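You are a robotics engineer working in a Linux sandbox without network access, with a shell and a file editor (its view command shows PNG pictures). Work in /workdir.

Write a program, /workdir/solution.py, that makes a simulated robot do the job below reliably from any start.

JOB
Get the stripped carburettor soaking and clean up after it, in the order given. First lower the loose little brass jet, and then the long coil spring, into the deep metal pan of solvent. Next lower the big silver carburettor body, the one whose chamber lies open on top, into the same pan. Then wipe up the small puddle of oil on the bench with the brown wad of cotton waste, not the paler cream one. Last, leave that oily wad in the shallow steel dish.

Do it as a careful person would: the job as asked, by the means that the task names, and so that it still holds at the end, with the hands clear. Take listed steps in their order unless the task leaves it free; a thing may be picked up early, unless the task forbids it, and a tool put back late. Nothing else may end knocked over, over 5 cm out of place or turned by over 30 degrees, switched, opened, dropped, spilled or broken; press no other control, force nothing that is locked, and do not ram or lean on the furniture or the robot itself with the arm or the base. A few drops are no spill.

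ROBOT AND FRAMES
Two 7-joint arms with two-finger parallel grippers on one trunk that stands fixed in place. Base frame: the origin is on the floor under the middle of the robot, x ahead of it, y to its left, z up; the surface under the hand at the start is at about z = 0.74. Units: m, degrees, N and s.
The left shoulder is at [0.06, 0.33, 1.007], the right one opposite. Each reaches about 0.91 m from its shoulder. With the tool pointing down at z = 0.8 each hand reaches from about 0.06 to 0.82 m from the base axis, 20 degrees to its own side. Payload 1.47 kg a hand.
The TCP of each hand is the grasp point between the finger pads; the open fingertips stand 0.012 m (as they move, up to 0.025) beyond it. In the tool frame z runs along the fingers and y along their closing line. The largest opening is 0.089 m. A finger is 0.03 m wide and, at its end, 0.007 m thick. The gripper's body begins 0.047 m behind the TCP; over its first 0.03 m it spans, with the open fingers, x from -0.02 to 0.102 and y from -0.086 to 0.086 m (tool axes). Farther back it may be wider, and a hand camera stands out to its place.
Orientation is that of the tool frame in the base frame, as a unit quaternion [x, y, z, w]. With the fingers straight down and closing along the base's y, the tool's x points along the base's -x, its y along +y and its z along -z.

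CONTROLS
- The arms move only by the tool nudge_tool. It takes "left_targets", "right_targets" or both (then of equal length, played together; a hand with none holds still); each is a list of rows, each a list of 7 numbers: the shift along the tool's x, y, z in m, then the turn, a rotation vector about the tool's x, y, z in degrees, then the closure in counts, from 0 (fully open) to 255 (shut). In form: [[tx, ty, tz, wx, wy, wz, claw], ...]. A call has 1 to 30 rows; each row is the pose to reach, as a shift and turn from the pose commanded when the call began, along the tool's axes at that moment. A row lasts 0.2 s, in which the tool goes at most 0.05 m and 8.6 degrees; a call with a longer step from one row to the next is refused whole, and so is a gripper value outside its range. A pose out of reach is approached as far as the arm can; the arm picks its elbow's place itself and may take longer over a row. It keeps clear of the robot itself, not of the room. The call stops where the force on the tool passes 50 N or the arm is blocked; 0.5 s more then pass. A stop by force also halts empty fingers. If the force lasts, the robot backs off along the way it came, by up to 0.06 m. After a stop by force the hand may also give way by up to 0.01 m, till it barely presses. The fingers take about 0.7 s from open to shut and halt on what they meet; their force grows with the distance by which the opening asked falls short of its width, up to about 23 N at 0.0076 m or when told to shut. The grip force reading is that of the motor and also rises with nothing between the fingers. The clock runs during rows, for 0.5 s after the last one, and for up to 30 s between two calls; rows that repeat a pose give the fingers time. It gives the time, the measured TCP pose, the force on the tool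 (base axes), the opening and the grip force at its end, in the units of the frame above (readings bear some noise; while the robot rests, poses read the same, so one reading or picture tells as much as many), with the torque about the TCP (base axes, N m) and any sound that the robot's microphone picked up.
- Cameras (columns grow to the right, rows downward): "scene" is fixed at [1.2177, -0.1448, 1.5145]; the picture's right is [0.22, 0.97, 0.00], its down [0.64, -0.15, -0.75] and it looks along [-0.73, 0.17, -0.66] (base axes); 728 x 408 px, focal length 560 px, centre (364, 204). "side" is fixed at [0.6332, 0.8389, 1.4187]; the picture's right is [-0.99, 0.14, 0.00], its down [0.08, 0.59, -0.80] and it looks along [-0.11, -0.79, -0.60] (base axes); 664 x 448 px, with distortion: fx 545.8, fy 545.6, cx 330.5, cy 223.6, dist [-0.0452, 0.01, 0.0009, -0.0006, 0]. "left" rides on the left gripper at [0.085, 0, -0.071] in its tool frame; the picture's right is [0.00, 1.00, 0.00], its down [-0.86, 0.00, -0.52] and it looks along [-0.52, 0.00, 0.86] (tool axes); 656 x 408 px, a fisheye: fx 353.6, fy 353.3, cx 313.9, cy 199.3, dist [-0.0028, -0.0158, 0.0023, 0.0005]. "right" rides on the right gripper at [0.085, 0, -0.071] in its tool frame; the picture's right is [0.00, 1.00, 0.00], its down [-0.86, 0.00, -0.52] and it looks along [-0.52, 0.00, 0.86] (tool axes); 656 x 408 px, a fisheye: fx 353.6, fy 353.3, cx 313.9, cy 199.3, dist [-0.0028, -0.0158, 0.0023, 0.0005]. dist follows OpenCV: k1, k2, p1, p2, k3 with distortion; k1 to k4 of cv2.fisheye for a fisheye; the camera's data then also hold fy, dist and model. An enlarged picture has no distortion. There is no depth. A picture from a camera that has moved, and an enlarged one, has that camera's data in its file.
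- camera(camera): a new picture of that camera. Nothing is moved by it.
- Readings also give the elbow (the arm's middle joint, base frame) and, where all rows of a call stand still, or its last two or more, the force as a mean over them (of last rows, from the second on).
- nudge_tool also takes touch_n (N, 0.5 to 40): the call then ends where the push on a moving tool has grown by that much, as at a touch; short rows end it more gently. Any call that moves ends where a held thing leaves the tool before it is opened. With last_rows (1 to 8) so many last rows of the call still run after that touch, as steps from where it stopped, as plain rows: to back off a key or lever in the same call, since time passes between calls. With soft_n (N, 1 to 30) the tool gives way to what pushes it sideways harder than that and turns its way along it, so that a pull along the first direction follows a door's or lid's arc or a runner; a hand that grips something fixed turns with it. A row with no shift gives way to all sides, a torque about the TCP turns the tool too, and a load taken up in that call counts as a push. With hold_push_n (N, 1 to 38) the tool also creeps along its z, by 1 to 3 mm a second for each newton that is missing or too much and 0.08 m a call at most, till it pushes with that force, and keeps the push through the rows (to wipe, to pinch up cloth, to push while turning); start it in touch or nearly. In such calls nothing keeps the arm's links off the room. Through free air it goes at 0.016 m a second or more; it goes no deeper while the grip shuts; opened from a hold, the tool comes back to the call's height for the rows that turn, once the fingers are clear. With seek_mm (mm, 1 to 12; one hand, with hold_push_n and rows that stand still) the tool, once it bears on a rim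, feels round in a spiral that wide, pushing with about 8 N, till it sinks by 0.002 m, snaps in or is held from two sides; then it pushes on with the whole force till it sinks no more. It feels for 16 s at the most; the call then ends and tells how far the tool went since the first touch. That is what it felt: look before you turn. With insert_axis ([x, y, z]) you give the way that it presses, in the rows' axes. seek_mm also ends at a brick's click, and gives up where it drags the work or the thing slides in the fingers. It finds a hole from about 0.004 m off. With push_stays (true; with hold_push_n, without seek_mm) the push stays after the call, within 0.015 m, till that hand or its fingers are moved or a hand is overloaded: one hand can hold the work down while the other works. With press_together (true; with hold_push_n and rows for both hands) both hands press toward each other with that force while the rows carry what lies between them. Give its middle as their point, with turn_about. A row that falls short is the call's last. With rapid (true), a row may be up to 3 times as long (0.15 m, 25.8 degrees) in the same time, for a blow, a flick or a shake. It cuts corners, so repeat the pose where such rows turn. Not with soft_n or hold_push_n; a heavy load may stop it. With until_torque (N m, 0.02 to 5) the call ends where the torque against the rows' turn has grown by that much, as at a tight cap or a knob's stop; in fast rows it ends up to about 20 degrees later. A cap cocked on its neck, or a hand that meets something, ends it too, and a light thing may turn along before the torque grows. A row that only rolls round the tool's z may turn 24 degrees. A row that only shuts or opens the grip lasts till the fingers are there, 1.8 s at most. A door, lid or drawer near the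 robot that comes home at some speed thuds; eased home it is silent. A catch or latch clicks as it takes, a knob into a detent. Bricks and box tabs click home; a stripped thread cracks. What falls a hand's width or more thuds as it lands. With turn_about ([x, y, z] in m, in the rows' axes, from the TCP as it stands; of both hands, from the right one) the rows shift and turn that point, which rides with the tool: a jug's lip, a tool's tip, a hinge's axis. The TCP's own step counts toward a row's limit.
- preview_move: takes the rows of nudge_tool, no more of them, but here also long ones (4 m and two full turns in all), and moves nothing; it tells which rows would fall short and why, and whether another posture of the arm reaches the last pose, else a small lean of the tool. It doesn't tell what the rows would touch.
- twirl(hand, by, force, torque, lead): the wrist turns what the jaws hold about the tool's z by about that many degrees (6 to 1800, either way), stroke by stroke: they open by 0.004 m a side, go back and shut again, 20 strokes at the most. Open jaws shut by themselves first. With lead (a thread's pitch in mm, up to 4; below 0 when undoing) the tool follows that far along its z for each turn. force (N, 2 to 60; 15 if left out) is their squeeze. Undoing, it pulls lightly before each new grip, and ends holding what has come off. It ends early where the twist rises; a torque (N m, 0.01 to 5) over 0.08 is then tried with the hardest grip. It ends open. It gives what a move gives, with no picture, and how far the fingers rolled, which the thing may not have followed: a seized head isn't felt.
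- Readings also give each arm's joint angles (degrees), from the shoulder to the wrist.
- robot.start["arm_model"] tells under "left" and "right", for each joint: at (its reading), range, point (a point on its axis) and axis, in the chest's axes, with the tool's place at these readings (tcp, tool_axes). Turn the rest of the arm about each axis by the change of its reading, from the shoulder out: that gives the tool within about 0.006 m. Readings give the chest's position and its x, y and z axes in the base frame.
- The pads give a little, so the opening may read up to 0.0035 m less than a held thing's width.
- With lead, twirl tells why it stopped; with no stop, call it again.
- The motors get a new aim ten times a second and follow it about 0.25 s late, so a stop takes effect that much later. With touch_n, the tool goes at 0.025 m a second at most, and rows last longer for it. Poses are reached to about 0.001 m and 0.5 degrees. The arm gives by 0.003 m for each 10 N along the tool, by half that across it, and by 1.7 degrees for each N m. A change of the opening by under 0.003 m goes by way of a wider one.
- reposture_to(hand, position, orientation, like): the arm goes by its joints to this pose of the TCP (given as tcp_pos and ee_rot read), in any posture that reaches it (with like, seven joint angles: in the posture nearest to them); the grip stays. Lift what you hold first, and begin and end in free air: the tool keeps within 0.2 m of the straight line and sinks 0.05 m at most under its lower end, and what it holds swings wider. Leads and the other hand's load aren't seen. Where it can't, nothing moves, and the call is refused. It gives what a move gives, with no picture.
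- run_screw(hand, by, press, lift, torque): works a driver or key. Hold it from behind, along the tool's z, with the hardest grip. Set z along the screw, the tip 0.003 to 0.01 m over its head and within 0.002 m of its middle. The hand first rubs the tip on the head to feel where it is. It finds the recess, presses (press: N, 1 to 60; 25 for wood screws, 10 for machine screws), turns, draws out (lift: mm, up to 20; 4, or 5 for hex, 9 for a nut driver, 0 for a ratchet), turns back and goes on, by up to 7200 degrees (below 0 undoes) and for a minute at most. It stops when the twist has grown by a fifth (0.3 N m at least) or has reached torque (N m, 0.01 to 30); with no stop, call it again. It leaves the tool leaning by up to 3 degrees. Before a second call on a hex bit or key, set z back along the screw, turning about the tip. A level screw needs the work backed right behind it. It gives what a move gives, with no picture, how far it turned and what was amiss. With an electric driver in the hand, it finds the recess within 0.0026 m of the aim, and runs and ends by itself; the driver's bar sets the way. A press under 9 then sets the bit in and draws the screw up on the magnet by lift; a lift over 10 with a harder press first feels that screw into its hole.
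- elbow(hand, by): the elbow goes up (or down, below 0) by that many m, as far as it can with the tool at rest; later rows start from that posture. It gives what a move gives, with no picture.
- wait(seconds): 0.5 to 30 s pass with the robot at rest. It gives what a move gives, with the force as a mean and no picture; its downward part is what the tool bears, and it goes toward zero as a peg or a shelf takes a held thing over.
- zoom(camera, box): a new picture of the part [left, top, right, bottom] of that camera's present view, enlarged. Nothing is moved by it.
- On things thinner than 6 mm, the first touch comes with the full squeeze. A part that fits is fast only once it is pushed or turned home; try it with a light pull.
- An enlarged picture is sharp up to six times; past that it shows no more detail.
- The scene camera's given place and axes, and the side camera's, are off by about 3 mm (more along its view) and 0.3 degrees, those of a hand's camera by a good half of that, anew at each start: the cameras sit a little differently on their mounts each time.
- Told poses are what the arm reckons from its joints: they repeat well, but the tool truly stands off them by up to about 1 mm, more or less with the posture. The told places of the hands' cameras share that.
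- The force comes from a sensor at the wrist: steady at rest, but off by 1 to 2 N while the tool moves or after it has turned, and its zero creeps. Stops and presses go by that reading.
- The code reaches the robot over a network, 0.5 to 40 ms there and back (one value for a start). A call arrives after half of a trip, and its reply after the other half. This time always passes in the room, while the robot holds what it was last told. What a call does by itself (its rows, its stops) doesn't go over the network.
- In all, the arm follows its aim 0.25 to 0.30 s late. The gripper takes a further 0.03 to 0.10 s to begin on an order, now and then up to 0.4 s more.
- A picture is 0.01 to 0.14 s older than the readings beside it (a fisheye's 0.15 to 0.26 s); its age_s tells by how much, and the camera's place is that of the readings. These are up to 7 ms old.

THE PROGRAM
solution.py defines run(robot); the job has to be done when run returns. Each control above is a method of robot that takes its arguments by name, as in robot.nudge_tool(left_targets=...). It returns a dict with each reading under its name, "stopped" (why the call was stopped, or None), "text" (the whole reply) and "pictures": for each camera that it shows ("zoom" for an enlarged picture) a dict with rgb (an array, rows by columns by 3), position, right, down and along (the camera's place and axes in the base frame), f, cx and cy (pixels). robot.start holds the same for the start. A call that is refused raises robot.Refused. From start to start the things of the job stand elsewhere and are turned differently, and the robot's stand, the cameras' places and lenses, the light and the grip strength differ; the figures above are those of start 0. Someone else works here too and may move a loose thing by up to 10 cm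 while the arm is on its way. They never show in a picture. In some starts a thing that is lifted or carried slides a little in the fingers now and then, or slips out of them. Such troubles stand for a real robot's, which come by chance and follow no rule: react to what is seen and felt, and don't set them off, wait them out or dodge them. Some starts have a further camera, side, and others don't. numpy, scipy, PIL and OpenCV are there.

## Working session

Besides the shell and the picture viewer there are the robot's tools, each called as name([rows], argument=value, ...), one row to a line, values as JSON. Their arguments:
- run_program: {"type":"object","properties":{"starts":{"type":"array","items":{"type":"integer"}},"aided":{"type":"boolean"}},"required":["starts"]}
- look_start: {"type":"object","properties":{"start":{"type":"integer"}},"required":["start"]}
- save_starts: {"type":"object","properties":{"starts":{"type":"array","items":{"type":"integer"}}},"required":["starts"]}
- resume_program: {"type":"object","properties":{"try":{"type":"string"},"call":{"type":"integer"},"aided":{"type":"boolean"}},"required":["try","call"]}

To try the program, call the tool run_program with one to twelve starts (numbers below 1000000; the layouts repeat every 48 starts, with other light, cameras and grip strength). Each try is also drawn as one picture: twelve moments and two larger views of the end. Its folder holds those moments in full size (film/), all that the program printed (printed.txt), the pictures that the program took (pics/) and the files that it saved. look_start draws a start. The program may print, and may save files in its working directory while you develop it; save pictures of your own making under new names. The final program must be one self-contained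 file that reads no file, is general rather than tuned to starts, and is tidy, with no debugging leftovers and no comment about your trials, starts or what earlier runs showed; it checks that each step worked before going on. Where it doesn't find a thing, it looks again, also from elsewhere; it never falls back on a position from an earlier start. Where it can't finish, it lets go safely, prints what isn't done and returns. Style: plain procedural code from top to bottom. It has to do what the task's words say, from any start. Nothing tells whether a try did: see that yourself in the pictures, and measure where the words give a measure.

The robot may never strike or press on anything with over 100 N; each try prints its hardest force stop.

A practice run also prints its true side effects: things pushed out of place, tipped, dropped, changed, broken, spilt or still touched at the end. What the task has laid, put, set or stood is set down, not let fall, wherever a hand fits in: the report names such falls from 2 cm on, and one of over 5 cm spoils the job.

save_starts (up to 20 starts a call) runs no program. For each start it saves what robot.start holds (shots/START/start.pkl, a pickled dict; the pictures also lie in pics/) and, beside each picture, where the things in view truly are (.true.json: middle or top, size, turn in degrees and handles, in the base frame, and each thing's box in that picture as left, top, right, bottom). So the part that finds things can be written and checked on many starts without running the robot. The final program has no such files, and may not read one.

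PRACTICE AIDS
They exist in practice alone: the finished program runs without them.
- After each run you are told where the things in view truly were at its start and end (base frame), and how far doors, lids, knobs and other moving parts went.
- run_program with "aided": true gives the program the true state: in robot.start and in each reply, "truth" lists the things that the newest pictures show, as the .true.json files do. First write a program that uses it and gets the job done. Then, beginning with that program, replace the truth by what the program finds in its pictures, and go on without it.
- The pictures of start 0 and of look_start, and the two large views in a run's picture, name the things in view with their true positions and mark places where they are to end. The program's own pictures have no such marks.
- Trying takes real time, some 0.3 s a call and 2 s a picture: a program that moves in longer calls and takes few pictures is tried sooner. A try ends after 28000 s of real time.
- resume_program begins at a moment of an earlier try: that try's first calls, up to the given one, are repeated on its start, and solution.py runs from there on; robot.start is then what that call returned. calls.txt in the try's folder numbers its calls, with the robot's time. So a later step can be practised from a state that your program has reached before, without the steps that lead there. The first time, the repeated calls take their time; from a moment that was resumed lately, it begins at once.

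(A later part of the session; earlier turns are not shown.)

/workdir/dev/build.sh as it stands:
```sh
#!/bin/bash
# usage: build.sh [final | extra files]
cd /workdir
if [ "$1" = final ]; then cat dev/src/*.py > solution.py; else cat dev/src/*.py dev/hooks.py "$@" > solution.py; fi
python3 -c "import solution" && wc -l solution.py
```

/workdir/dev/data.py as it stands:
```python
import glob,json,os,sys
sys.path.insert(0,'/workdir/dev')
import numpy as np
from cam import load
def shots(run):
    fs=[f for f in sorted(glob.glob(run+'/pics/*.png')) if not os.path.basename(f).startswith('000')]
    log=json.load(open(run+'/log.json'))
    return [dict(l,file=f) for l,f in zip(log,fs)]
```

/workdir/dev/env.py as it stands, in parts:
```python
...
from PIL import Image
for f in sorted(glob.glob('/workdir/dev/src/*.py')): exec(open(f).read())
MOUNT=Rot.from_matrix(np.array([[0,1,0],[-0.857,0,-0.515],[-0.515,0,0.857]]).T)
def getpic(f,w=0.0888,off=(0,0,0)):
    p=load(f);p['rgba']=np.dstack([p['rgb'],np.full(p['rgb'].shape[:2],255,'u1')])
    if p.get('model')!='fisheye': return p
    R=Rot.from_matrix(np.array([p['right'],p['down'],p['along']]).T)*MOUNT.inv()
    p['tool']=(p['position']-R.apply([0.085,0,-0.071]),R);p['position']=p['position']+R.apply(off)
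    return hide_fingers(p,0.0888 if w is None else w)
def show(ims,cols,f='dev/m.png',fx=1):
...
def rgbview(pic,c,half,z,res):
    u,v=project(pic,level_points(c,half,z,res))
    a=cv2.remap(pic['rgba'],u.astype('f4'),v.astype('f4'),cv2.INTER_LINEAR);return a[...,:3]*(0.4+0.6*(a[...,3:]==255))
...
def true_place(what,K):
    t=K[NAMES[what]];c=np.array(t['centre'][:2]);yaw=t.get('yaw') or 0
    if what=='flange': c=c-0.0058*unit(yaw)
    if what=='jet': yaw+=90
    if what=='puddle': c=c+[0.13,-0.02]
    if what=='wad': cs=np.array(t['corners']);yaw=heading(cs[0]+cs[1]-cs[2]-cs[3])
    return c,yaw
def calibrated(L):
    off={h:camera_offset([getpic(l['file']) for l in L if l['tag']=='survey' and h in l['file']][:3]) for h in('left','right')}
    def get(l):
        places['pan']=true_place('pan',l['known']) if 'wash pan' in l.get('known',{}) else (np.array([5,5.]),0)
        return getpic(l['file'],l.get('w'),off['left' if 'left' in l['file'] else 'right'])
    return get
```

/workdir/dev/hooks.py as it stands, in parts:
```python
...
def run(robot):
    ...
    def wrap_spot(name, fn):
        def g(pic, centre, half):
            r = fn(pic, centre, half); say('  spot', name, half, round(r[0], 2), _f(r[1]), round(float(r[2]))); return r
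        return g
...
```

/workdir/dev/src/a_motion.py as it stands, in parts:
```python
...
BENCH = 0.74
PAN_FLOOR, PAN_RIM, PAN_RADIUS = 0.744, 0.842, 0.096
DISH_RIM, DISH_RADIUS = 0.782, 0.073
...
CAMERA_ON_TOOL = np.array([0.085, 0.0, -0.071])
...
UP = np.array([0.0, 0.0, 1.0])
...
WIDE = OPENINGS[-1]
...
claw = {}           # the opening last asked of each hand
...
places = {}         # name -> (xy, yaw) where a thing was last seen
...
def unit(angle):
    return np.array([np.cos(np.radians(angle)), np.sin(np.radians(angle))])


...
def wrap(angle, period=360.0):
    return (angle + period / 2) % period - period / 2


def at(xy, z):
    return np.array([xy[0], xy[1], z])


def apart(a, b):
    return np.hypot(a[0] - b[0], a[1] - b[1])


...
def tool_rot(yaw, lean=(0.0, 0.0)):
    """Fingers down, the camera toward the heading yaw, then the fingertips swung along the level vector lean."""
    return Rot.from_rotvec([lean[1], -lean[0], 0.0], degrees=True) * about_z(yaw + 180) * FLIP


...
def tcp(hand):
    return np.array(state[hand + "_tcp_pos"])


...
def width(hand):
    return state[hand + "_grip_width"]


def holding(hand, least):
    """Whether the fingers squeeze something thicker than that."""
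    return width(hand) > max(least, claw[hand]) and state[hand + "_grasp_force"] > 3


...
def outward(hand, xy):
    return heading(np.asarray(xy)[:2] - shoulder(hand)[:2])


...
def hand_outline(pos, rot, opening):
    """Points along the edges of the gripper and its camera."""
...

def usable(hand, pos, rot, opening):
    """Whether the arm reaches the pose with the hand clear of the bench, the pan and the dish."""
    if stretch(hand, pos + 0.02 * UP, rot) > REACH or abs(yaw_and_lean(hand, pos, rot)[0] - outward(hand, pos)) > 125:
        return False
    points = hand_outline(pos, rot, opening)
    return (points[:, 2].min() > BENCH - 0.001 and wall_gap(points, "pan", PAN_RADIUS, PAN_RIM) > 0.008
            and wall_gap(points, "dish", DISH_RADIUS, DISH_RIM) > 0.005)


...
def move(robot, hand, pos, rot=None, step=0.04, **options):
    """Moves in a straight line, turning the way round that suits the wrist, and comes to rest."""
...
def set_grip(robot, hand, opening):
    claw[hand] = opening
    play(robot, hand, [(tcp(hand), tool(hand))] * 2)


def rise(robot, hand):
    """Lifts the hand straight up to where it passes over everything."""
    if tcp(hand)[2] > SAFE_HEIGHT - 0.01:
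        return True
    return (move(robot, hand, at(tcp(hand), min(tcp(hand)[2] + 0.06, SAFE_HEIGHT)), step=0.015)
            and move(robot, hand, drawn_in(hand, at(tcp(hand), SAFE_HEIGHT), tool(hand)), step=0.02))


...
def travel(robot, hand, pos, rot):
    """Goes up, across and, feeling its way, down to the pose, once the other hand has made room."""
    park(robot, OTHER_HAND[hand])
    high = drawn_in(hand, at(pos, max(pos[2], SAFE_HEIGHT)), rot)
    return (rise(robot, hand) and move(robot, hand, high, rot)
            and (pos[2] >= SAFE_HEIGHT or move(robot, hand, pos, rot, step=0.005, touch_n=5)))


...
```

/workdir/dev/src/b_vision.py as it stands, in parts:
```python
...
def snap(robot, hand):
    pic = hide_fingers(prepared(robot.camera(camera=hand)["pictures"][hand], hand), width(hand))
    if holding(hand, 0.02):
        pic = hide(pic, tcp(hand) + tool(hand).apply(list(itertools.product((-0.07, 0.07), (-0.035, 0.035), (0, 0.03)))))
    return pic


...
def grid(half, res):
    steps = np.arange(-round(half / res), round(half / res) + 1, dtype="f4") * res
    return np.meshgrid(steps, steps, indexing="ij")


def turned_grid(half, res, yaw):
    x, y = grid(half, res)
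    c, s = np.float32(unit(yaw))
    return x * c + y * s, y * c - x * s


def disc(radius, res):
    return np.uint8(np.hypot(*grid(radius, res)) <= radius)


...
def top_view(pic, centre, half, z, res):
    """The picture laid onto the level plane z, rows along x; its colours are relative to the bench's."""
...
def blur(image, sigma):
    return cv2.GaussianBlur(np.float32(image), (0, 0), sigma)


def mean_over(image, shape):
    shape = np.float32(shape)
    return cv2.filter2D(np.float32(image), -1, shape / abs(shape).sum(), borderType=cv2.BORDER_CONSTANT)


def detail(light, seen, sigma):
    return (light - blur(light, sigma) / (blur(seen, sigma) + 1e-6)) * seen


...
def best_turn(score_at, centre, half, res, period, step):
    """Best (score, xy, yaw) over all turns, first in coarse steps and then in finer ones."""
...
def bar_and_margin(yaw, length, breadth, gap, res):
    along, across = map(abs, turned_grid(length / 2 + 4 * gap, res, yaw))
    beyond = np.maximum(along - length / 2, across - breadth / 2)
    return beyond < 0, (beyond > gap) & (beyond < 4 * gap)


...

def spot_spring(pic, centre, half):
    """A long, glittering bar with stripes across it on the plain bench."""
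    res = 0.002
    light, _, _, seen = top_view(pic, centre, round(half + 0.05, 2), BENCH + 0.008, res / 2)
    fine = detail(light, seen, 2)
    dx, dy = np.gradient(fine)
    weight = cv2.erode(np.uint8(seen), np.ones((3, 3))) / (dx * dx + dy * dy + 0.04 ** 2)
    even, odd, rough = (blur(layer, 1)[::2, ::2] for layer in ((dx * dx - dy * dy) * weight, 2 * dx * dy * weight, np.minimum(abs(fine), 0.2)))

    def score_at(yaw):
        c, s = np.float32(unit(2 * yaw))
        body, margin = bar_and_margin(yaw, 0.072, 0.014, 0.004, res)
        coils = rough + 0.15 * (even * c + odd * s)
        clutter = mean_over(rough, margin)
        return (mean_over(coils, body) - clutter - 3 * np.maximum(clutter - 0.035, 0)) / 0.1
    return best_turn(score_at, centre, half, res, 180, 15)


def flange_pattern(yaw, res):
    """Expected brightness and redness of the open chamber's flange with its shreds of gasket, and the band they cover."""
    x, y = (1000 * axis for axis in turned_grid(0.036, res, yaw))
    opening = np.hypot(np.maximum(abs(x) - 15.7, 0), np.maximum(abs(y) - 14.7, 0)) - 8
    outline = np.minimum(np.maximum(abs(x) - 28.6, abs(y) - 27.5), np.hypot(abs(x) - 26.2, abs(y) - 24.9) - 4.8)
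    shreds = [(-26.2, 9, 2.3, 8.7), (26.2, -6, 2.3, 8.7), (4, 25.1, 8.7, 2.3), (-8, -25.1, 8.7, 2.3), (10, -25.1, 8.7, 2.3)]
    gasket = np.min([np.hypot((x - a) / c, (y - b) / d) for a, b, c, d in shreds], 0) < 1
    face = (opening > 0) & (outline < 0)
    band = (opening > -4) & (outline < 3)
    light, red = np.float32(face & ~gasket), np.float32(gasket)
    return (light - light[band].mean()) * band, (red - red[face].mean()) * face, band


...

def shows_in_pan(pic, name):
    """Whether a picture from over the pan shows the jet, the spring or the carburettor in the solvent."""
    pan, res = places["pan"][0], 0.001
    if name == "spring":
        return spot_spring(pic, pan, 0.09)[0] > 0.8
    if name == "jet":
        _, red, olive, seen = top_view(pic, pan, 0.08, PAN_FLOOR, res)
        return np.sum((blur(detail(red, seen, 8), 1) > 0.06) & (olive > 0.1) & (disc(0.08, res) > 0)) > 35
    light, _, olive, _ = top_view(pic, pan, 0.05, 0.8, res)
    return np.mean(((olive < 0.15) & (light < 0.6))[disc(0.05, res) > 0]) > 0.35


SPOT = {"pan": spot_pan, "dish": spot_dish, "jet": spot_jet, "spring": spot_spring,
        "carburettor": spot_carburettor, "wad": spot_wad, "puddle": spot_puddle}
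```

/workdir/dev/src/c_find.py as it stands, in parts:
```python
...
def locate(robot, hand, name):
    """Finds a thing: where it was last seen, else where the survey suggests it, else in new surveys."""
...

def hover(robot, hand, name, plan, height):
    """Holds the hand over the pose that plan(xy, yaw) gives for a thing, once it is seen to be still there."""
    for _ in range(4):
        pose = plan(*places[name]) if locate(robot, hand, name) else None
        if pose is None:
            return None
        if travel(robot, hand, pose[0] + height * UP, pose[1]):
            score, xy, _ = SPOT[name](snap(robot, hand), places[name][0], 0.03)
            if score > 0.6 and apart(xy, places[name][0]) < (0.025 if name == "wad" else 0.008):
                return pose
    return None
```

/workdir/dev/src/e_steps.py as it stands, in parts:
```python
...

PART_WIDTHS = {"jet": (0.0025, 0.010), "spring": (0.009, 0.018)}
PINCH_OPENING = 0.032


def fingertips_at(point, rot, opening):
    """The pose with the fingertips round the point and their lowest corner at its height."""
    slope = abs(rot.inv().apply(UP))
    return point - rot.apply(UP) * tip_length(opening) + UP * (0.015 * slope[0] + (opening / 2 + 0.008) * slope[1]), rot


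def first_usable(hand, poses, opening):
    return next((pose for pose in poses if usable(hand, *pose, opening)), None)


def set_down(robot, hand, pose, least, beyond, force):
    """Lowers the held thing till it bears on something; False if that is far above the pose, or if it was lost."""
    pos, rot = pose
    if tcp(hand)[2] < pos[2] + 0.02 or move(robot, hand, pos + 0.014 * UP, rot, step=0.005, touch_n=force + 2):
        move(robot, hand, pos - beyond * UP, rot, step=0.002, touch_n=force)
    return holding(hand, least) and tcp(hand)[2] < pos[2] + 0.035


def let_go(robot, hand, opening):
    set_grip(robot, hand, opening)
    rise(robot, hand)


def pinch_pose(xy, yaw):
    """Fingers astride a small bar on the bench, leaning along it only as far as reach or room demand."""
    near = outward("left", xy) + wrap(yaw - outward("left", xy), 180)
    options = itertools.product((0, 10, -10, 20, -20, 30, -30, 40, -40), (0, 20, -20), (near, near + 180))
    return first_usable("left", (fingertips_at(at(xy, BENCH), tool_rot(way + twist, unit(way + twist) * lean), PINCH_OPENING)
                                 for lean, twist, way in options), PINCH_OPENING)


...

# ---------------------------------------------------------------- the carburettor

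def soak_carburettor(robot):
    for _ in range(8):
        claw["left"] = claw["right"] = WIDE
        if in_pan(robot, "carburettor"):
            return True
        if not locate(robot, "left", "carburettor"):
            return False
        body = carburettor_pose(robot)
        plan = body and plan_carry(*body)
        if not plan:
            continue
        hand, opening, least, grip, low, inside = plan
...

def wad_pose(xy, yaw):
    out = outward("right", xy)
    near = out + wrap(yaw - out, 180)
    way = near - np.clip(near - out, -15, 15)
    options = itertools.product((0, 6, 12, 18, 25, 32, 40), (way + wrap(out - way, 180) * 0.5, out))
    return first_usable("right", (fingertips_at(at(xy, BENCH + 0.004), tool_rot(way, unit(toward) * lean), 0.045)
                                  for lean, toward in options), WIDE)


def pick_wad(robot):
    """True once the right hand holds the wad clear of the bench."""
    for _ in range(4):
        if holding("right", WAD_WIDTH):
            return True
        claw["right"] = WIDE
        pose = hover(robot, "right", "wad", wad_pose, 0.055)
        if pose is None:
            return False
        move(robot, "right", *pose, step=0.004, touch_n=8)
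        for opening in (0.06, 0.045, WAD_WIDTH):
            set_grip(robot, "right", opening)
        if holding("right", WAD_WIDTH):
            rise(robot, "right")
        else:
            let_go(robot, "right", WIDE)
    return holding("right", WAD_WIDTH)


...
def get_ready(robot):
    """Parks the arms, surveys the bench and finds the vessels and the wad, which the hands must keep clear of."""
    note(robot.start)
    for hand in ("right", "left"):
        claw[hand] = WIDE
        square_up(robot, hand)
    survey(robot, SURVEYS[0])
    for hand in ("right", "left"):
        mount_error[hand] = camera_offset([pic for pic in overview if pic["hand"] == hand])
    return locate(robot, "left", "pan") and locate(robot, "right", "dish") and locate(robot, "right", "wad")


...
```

```bash
cd /workdir; cat > dev/t.py <<'E'
exec(open('dev/env.py').read())
cv2.setNumThreads(1)
old=spot_spring
def new(pic, centre, half):
    res = 0.001
    light, _, _, seen = top_view(pic, centre, round(half + 0.05, 2), BENCH + 0.008, res)
    fine = np.clip(detail(light, seen, 2), -0.25, 0.25)
    def score_at(yaw):
        along, across = turned_grid(0.012, res, yaw)
        window, phase = np.exp(-(along / 0.007) ** 2 - (across / 0.0015) ** 2), along * 2 * np.pi / 0.0043
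        coils = np.hypot(*(mean_over(fine, window * wave(phase)) for wave in (np.cos, np.sin)))
        body, margin = bar_and_margin(yaw, 0.072, 0.014, 0.004, res)
        return (mean_over(np.minimum(coils,0.12), body) - 1.5*mean_over(coils, margin)) / 0.04
    return best_turn(score_at, centre, half, res, 180, 15)
globals()['spot_spring']=new
runs=sorted(glob.glob('runs/021_*'))[int(sys.argv[1])::2]
for run in runs:
    L=shots(run);get=calibrated(L);out=[];t0=time.time()
    for l in L:
        c,yaw=true_place('spring',l['known']);p=get(l)
        if not l['tag'].startswith('spring'):
            s,xy,y=new(p,p['position'],0.3 if l['tag']=='survey' else 0.2)
            out.append(f'{s:.1f}'+('*' if apart(xy,c)<0.03 else f'[{xy[0]:.2f},{xy[1]:.2f}]' if s>0.5 else ''));continue
        s,xy,y=new(p,c+[0.004,-0.003],0.03 if 'hover' in l['tag'] else 0.12);e=np.round((xy-c)*1000,1)
        out.append(f"| {s:.2f} ({e[0]:.1f},{e[1]:.1f}) {wrap(y-yaw,180):.0f} |")
    print(run[14:],' '.join(out),f'{time.time()-t0:.0f}s')
if sys.argv[1]=='0':
  L={l['call']:l for l in shots('runs/024_start0')}
  for k,c in((81,(0.303,0.259)),(90,(0.979,0.011)),(72,(0.979,0.011))): print(new(getpic(L[k]['file'],L[k]['w']),np.array(c),0.12))
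E
python3 dev/t.py 0 > /tmp/a & python3 dev/t.py 1; wait; cat /tmp/a
```

```text
49 0.2 0.2 0.4 1.5* 2.0* 0.4 0.2 | 2.46 (0.0,0.0) -1 | | 2.54 (1.0,2.0) -1 | 0.1 0.5 0.4 0.4 0.2 70s
51 0.2 0.4 0.1 0.2 0.9* 0.4 0.4 | 1.77 (0.0,1.0) 1 | | 2.21 (-1.0,2.0) 1 | 0.2 0.5 0.6[0.65,0.12] 0.5 0.3 70s
53 0.1 0.2 0.3 1.9* 1.5* 0.3 0.3 | 2.15 (-1.0,-1.0) 3 | | 2.08 (1.0,3.0) -1 | 2.1* 0.4 0.3 0.4 0.3 71s
55 0.2 0.3 0.4 2.2* 1.9* 0.3 0.3 | 2.18 (0.0,0.0) 0 | | 2.20 (0.0,1.0) 0 | 0.2 0.6[0.87,0.21] 0.5 0.3 0.2 70s
62 0.5* 0.3 0.4 0.3 0.9* 0.9[0.26,-0.02] 0.2 | 1.90 (-1.0,0.0) -2 | | 2.25 (-4.0,1.0) 0 | 0.1 0.5 0.4 0.4 1.4* 71s
64 0.3 0.4 0.3 1.3* 1.9* 0.2 0.2 | 2.36 (1.0,0.0) 1 | | 2.49 (1.0,0.0) 1 | 0.1 0.4 0.4 0.5 0.4 72s
48 0.3 0.4 0.4 0.3 1.0* 0.3 0.2 | 2.21 (1.0,1.0) 4 | | 2.00 (0.0,2.0) 0 | 0.1 0.5 0.3 0.7[0.70,-0.19] 0.5 70s
50 0.2 0.3 0.4 0.3 1.8* 0.2 0.2 | 1.31 (3.0,-4.0) 4 | | 2.23 (1.0,1.0) 2 | 0.2 0.5 0.3 0.4 0.2 70s
52 2.7* 0.5 0.2 0.2 1.1* 2.7* 0.9* | 2.67 (2.0,0.0) 2 | | 2.42 (1.0,-1.0) 2 | 0.1 0.4 0.4 0.6[0.65,-0.19] 2.8* 71s
54 0.7[0.32,0.08] 0.6[0.59,-0.31] 0.4 0.2 1.8* 2.0* 0.3 | 2.05 (-2.0,1.0) 1 | | 2.22 (0.0,0.0) 1 | 0.2 0.7[0.85,0.33] 0.4 0.6[0.73,0.02] 0.5[0.60,-0.30] 70s
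56 0.2 0.2 0.4 0.5 1.7* 1.9* 0.2 | 2.17 (0.0,0.0) 0 | | 2.10 (0.0,2.0) 0 | 0.3 0.4 0.3 0.3 0.7* 71s
63 2.5* 0.4 0.5[0.64,0.11] 0.3 1.7* 2.3* 0.5* | 2.38 (-1.0,-1.0) -0 | | 2.27 (-1.0,0.0) -0 | 0.2 0.5 0.5[0.64,0.07] 0.6[0.70,-0.14] 0.3 72s
(0.7649602293968201, array([0.302, 0.258]), np.int64(90))
(0.7428207397460938, array([0.978, 0.01 ]), np.float64(125.625))
(0.5520616769790649, array([0.978, 0.009]), np.float64(125.625))
```

```bash
cd /workdir; cat > dev/t.py <<'E'
exec(open('dev/env.py').read())
def jet_in(pic,pan):
    res=0.001
    light, red, olive, seen = top_view(pic, pan, 0.1, PAN_FLOOR, res)
    redder=detail(red,seen,8)*(olive>0.1)
    def score_at(yaw):
        body, margin = bar_and_margin(yaw, 0.028, 0.006, 0.002, res)
        return (mean_over(redder, body) - mean_over(redder, margin))*disc(0.1,res)*(np.hypot(*grid(0.1,res))<0.078)
    return best_turn(score_at,pan,0.08,res,180,20),redder
ims=[]
for run in sorted(glob.glob('runs/02[2-4]_*')):
    L=shots(run);get=calibrated(L);o=[]
    for l in L:
        if l['tag'].endswith('in_pan') or 'get_ready>locate' in l['tag'] and 'left' in l['file'] or l['tag']=='pan':
            p=get(l);pan=places['pan'][0];r,red=jet_in(p,pan);o.append(f"{l['call']}:{r[0]:.3f}");
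            if len(o)<3: ims+=[rgbview(p,pan,0.1,PAN_FLOOR,0.001),128+red*800]
    print(run,o)
for run in sorted(glob.glob('runs/021_*')):
    L=shots(run);get=calibrated(L);o=[]
    for l in L:
        if l['tag']=='pan':
            p=get(l);pan=places['pan'][0];r,red=jet_in(p,pan);o.append(f"{l['call']}:{r[0]:.3f}");
    print(run,o)
show(ims,8,fx=0.8)
E
python3 dev/t.py
```

```text
runs/022_start2 []
runs/022_start51 []
runs/023_start51 []
runs/024_start0 ['19:0.017', '47:0.055']
runs/024_start14 ['19:0.021', '56:0.073', '78:0.068', '81:0.077', '103:0.056']
runs/024_start4 ['19:0.018', '42:0.010']
runs/024_start5 ['19:0.017', '47:0.066', '69:0.066', '72:0.085', '91:0.081', '113:0.069']Traceback (most recent call last):
  File "/workdir/dev/t.py", line 22, in <module>
    p=get(l);pan=places['pan'][0];r,red=jet_in(p,pan);o.append(f"{l['call']}:{r[0]:.3f}");
                                                                  ~^^^^^^^^
KeyError: 'call'
```

View /workdir/dev/m.png

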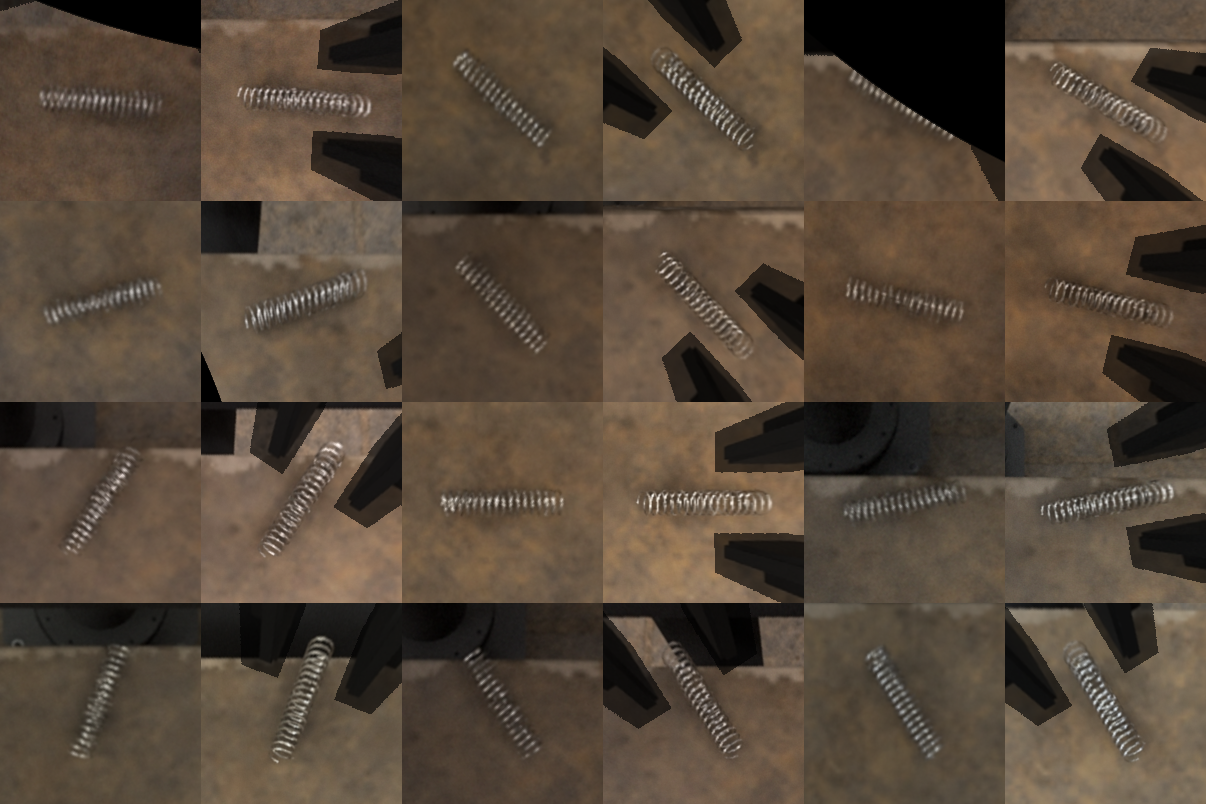

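```bash
cd /workdir; python3 - <<'E'
import re
def sub(f,a,b,new):
    s=open(f).read();i=s.index(a);j=s.index(b,i) if b else len(s);open(f,'w').write(s[:i]+new+s[j:])
def rep(f,a,b):
    s=open(f).read();assert s.count(a)==1,(a,s.count(a));open(f,'w').write(s.replace(a,b))
V='dev/src/b_vision.py'
sub(V,'def spot_spring','def flange_pattern','''def spot_spring(pic, centre, half):
    """A long bar of evenly spaced stripes on the bare bench."""
    res, pitch = 0.002, 0.0043
    light, _, _, seen = top_view(pic, centre, round(half + 0.05, 2), BENCH + 0.008, res / 2)
    fine = np.clip(detail(light, seen, 2), -0.25, 0.25)
    bare = np.exp(-np.maximum(blur(light[::2, ::2], 8) - 0.5, 0) / 0.2)

    def score_at(yaw):
        along, across = turned_grid(0.012, res / 2, yaw)
        window = np.exp(-(along / 0.007) ** 2 - (across / 0.0015) ** 2)
        coils = np.hypot(*(mean_over(fine, window * wave(2 * np.pi * along / pitch))[::2, ::2] for wave in (np.cos, np.sin)))
        body, margin = bar_and_margin(yaw, 0.072, 0.014, 0.004, res)
        return (mean_over(np.minimum(coils, 0.12), body) - 1.5 * mean_over(coils, margin)) * bare / 0.04
    return best_turn(score_at, centre, half, res, 180, 15)


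''')
sub(V,'def shows_in_pan','SPOT =','''def shows_in_pan(pic, name):
    """Whether a picture from over the pan shows the jet, the spring or the carburettor in the solvent."""
    pan, res = places["pan"][0], 0.001
    if name == "spring":
        score, xy, _ = spot_spring(pic, pan, 0.09)
        return score > 0.7 and apart(xy, pan) < 0.11
    if name == "carburettor":
        light, _, olive, _ = top_view(pic, pan, 0.05, 0.8, res)
        return np.mean(((olive < 0.15) & (light < 0.6))[disc(0.05, res) > 0]) > 0.35
    _, red, olive, seen = top_view(pic, pan, 0.1, PAN_FLOOR, res)
    redder, floor = detail(red, seen, 8) * (olive > 0.1), np.hypot(*grid(0.1, res)) < 0.085

    def score_at(yaw):
        body, margin = bar_and_margin(yaw, 0.028, 0.006, 0.002, res)
        return (mean_over(redder, body) - mean_over(redder, margin)) * floor
    return best_turn(score_at, pan, 0.085, res, 180, 20)[0] > 0.036


''')
F='dev/src/c_find.py'
sub(F,'def hover',None,'''def hover(robot, hand, name, plan):
    """Holds the hand at the first of the two poses that plan(xy, yaw) gives for a thing, and sees that it is still there.

    Gives the second pose, or None if the thing is not found or out of reach.
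    """
    for _ in range(4):
        poses = plan(*places[name]) if locate(robot, hand, name) else None
        if poses is None:
            return None
        if travel(robot, hand, *poses[0]):
            score, xy, _ = SPOT[name](snap(robot, hand), places[name][0], 0.03)
            if score > 0.6 and apart(xy, places[name][0]) < (0.025 if name == "wad" else 0.008):
                return poses[1]
    return None


''')
S='dev/src/e_steps.py'
rep(S,'''PART_WIDTHS = {"jet": (0.0025, 0.010), "spring": (0.009, 0.018)}
PINCH_OPENING = 0.032
''','''PART_SIZES = {"jet": (0.028, 0.007), "spring": (0.072, 0.015)}
''')
sub(S,'def first_usable','def set_down','''def first_usable(hand, poses, opening, height):
    """The first usable pose, after one that height above it."""
    return next((((pos + height * UP, rot), (pos, rot)) for pos, rot in poses if usable(hand, pos, rot, opening)), None)


''')
sub(S,'def pinch_pose','# ---------------------------------------------------------------- the carburettor','''def backed_off(pose):
    return pose[0] - pose[1].apply(0.045 * UP), pose[1]


def pinch_poses(name, xy, yaw, skip):
    """Fingers astride a small part on the bench, askew or leaning only as far as reach or room demand.

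    Passes over the best few grips if asked to, and notes the opening that the chosen one needs.
    """
    (length, girth), grips = PART_SIZES[name], []
    for twist, lean, half_turn in itertools.product((0, 20, -20, 45, -45, 70, -70, 90), range(-40, 41, 10), (0, 180)):
        way = yaw + twist + half_turn
        opening = min(WIDE, abs(unit(twist)) @ (girth, length) + 0.022)
        point = at(xy + unit(way) * np.clip(lean, -20, 20) * 0.0004, BENCH)
        pose = fingertips_at(point, tool_rot(way, unit(way) * lean), opening)
        if usable("left", *pose, opening):
            sight = np.linspace(backed_off(pose)[0] + pose[1].apply(CAMERA_ON_TOOL), point + 0.01 * UP, 12)
            gap = carburettor_gap(np.vstack([hand_outline(*pose, opening), hand_outline(*backed_off(pose), opening), sight]))
            cost = abs(lean) + abs(twist) + abs(wrap(way - outward("left", xy))) / 50 + 5000 * max(0.005 - gap, 0)
            grips.append((cost, opening, pose))
    if not grips:
        return None
    _, claw["left"], pose = sorted(grips, key=lambda grip: grip[0])[skip % len(grips)]
    return backed_off(pose), pose


def dip_poses(pan, side, z):
    """Holds a small part low in the pan, as near the wall as the hand fits, which leaves the middle to the carburettor."""
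    out = outward("left", pan)
    poses = (fingertips_at(at(pan + unit(out + side) * radius, z), tool_rot(out, unit(out + side) * 17 + unit(out) * lean), 0.02)
             for radius, lean in itertools.product((0.052, 0.046, 0.038, 0.028, 0.015), (0, 10, 20, 30)))
    return first_usable("left", poses, max(0.03, width("left") + 0.013), PAN_RIM + 0.035 - z)


def pick_part(robot, name):
    """True once the left hand holds the jet or the spring clear of the bench."""
    length, girth = PART_SIZES[name]
    for attempt in range(6):
        pose = hover(robot, "left", name, lambda xy, yaw: pinch_poses(name, xy, yaw, attempt // 2 * 3))
        if pose is None:
            return False
        opening = claw["left"]
        move(robot, "left", pose[0] - 0.003 * UP, pose[1], step=0.002, touch_n=2)
        if tcp("left")[2] < pose[0][2] + 0.004:
            move(robot, "left", tcp("left") + 0.001 * UP)
            set_grip(robot, "left", 0)
            if girth / 3 < width("left") < min(length + 0.004, opening - 0.008):
                move(robot, "left", *backed_off(pose), step=0.01)
                return True
            set_grip(robot, "left", opening)
        move(robot, "left", *backed_off(pose), step=0.01)
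    return False


def in_pan(robot, name):
    claw["left"] = WIDE
    return locate(robot, "left", "pan") and shows_in_pan(snap(robot, "left"), name)


def soak_part(robot, name, side, z):
    """Lowers the jet or the spring into the pan, at that side of it and to that height."""
    least, dipped = PART_SIZES[name][1] / 3, False
    for _ in range(5):
        if not holding("left", least) and not pick_part(robot, name):
            return dipped
        pose = hover(robot, "left", "pan", lambda pan, _: dip_poses(pan, side, z))
        if pose is None:
            return False
        dipped = holding("left", least)
        if dipped and set_down(robot, "left", pose, least, 0.003, 2):
            let_go(robot, "left", min(WIDE, width("left") + 0.013))
        if not holding("left", least):
            rise(robot, "left")
            if in_pan(robot, name):
                return True
    return False


''')
rep(S,'''def wad_pose(xy, yaw):''','def wad_poses(xy, yaw):')
rep(S,'''for lean, toward in options), WIDE)''','for lean, toward in options), WIDE, 0.055)')
rep(S,'''hover(robot, "right", "wad", wad_pose, 0.055)''','hover(robot, "right", "wad", wad_poses)')
rep(S,'''    return locate(robot, "left", "pan") and locate(robot, "right", "dish") and locate(robot, "right", "wad")''','''    return all(locate(robot, hand, name) for hand, name in (("left", "pan"), ("left", "carburettor"), ("right", "dish"), ("right", "wad")))''')
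rep(S,'''        claw["left"] = claw["right"] = WIDE
''','''        claw["right"] = WIDE
''')
rep('dev/src/a_motion.py','def usable(','''def carburettor_gap(points):
    """Least distance of the points from a ball round the carburettor."""
    return np.linalg.norm(points - at(places["carburettor"][0], BENCH + 0.045), axis=1).min() - 0.06


def usable(''')
E
dev/build.sh; cat > dev/t.py <<'E'
exec(open('dev/env.py').read())
for run in sorted(glob.glob('runs/024_*')):
    L=shots(run);get=calibrated(L);o=[]
    for l in L:
        if l['tag'].endswith('in_pan'):
            p=get(l);t0=time.time();o.append(f"{l['call']}:{int(shows_in_pan(p,'jet'))} {spot_spring(p,places['pan'][0],0.09)[0]:.2f} {int(shows_in_pan(p,'carburettor'))}");
    print(run,o)
L={l['call']:l for l in shots('runs/024_start0')}
for k,c in((81,(0.303,0.259)),(90,(0.979,0.011)),(72,(0.979,0.011))): t0=time.time();print(spot_spring(getpic(L[k]['file'],L[k]['w']),np.array(c),0.3),time.time()-t0)
E
python3 dev/t.py
```

```text
975 solution.py
runs/024_start0 ['47:1 0.11 0']
runs/024_start14 ['56:1 0.10 0', '78:1 1.13 0', '81:1 1.09 0', '103:1 1.00 1']
runs/024_start4 ['42:0 0.12 0']
runs/024_start5 ['47:1 0.08 0', '69:1 0.88 0', '72:1 0.95 0', '91:1 0.92 0', '113:1 0.53 1']
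(0.73673015832901, array([0.301, 0.257]), np.int64(90)) 5.424710988998413
(0.7468589544296265, array([0.977, 0.011]), np.float64(125.625)) 5.399209499359131
(0.5384725332260132, array([0.981, 0.007]), np.float64(125.625)) 5.412433385848999
```

```bash
cd /workdir; cat > dev/ed.py <<'E'
def sub(f,a,b,new):
    s=open(f).read();i=s.index(a);j=s.index(b,i) if b else len(s);open(f,'w').write(s[:i]+new+s[j:])
def rep(f,a,b):
    s=open(f).read();assert s.count(a)==1,(a,s.count(a));open(f,'w').write(s.replace(a,b))
M,V,F,C,S=['/workdir/dev/src/'+n+'.py' for n in ('a_motion','b_vision','c_find','d_carb','e_steps')]
E
python3 - <<'E'
exec(open('dev/ed.py').read())
sub(V,'def spot_spring','def flange_pattern','''def spot_spring(pic, centre, half, z=BENCH + 0.008):
    """A long bar of evenly spaced stripes that is not print on paper."""
    res, pitch = 0.002, 0.0043
    light, red, _, seen = top_view(pic, centre, round(half + 0.05, 2), z, res / 2)
    fine = np.clip(detail(light, seen, 2), -0.25, 0.25)
    bare = 1 - mean_over(((light > 0.4) & (red < -0.08))[::2, ::2], disc(0.04, res))

    def score_at(yaw):
        along, across = turned_grid(0.012, res / 2, yaw)
        window = np.exp(-(along / 0.007) ** 2 - (across / 0.0015) ** 2).round(2)
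        coils = np.hypot(*(mean_over(fine, window * wave(2 * np.pi * along / pitch))[::2, ::2] for wave in (np.cos, np.sin)))
        body, margin = bar_and_margin(yaw, 0.072, 0.014, 0.004, res)
        return (mean_over(np.minimum(coils, 0.12), body) - 1.5 * mean_over(coils, margin)) * bare / 0.04
    return best_turn(score_at, centre, half, res, 180, 15)


''')
rep(V,'''        score, xy, _ = spot_spring(pic, pan, 0.09)
        return score > 0.7 and apart(xy, pan) < 0.11
''','''        return any(score > 0.7 and apart(xy, pan) < PAN_RADIUS
                   for score, xy, _ in (spot_spring(pic, pan, 0.09, z) for z in (SOLVENT_TOP, PAN_FLOOR + 0.008)))
''')
rep(M,'PAN_FLOOR, PAN_RIM, PAN_RADIUS = 0.744, 0.842, 0.096','PAN_FLOOR, SOLVENT_TOP, PAN_RIM, PAN_RADIUS = 0.744, 0.81, 0.842, 0.096')
E
sed -i "s/\[0\],0.09)\[0\]/[0],0.09,0.81)[0]/" dev/t.py; python3 dev/t.py; sed -i 's/def g(pic, centre, half):/def g(pic, centre, half, *a):/; s/r = fn(pic, centre, half);/r = fn(pic, centre, half, *a);/' dev/hooks.py; dev/build.sh
```

```text
runs/024_start0 ['47:1 0.22 0']
runs/024_start14 ['56:1 0.22 0', '78:1 1.85 0', '81:1 1.90 0', '103:1 1.93 1']
runs/024_start4 ['42:0 0.26 0']
runs/024_start5 ['47:1 0.16 0', '69:1 1.28 0', '72:1 1.71 0', '91:1 1.72 0', '113:1 0.42 1']
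(0.7352237105369568, array([0.301, 0.257]), np.int64(90)) 5.475311994552612
(0.4355841279029846, array([0.735, 0.253]), np.int64(30)) 5.46129035949707
(0.3839303255081177, array([ 1.021, -0.281]), np.float64(88.125)) 5.392719745635986
975 solution.py
```

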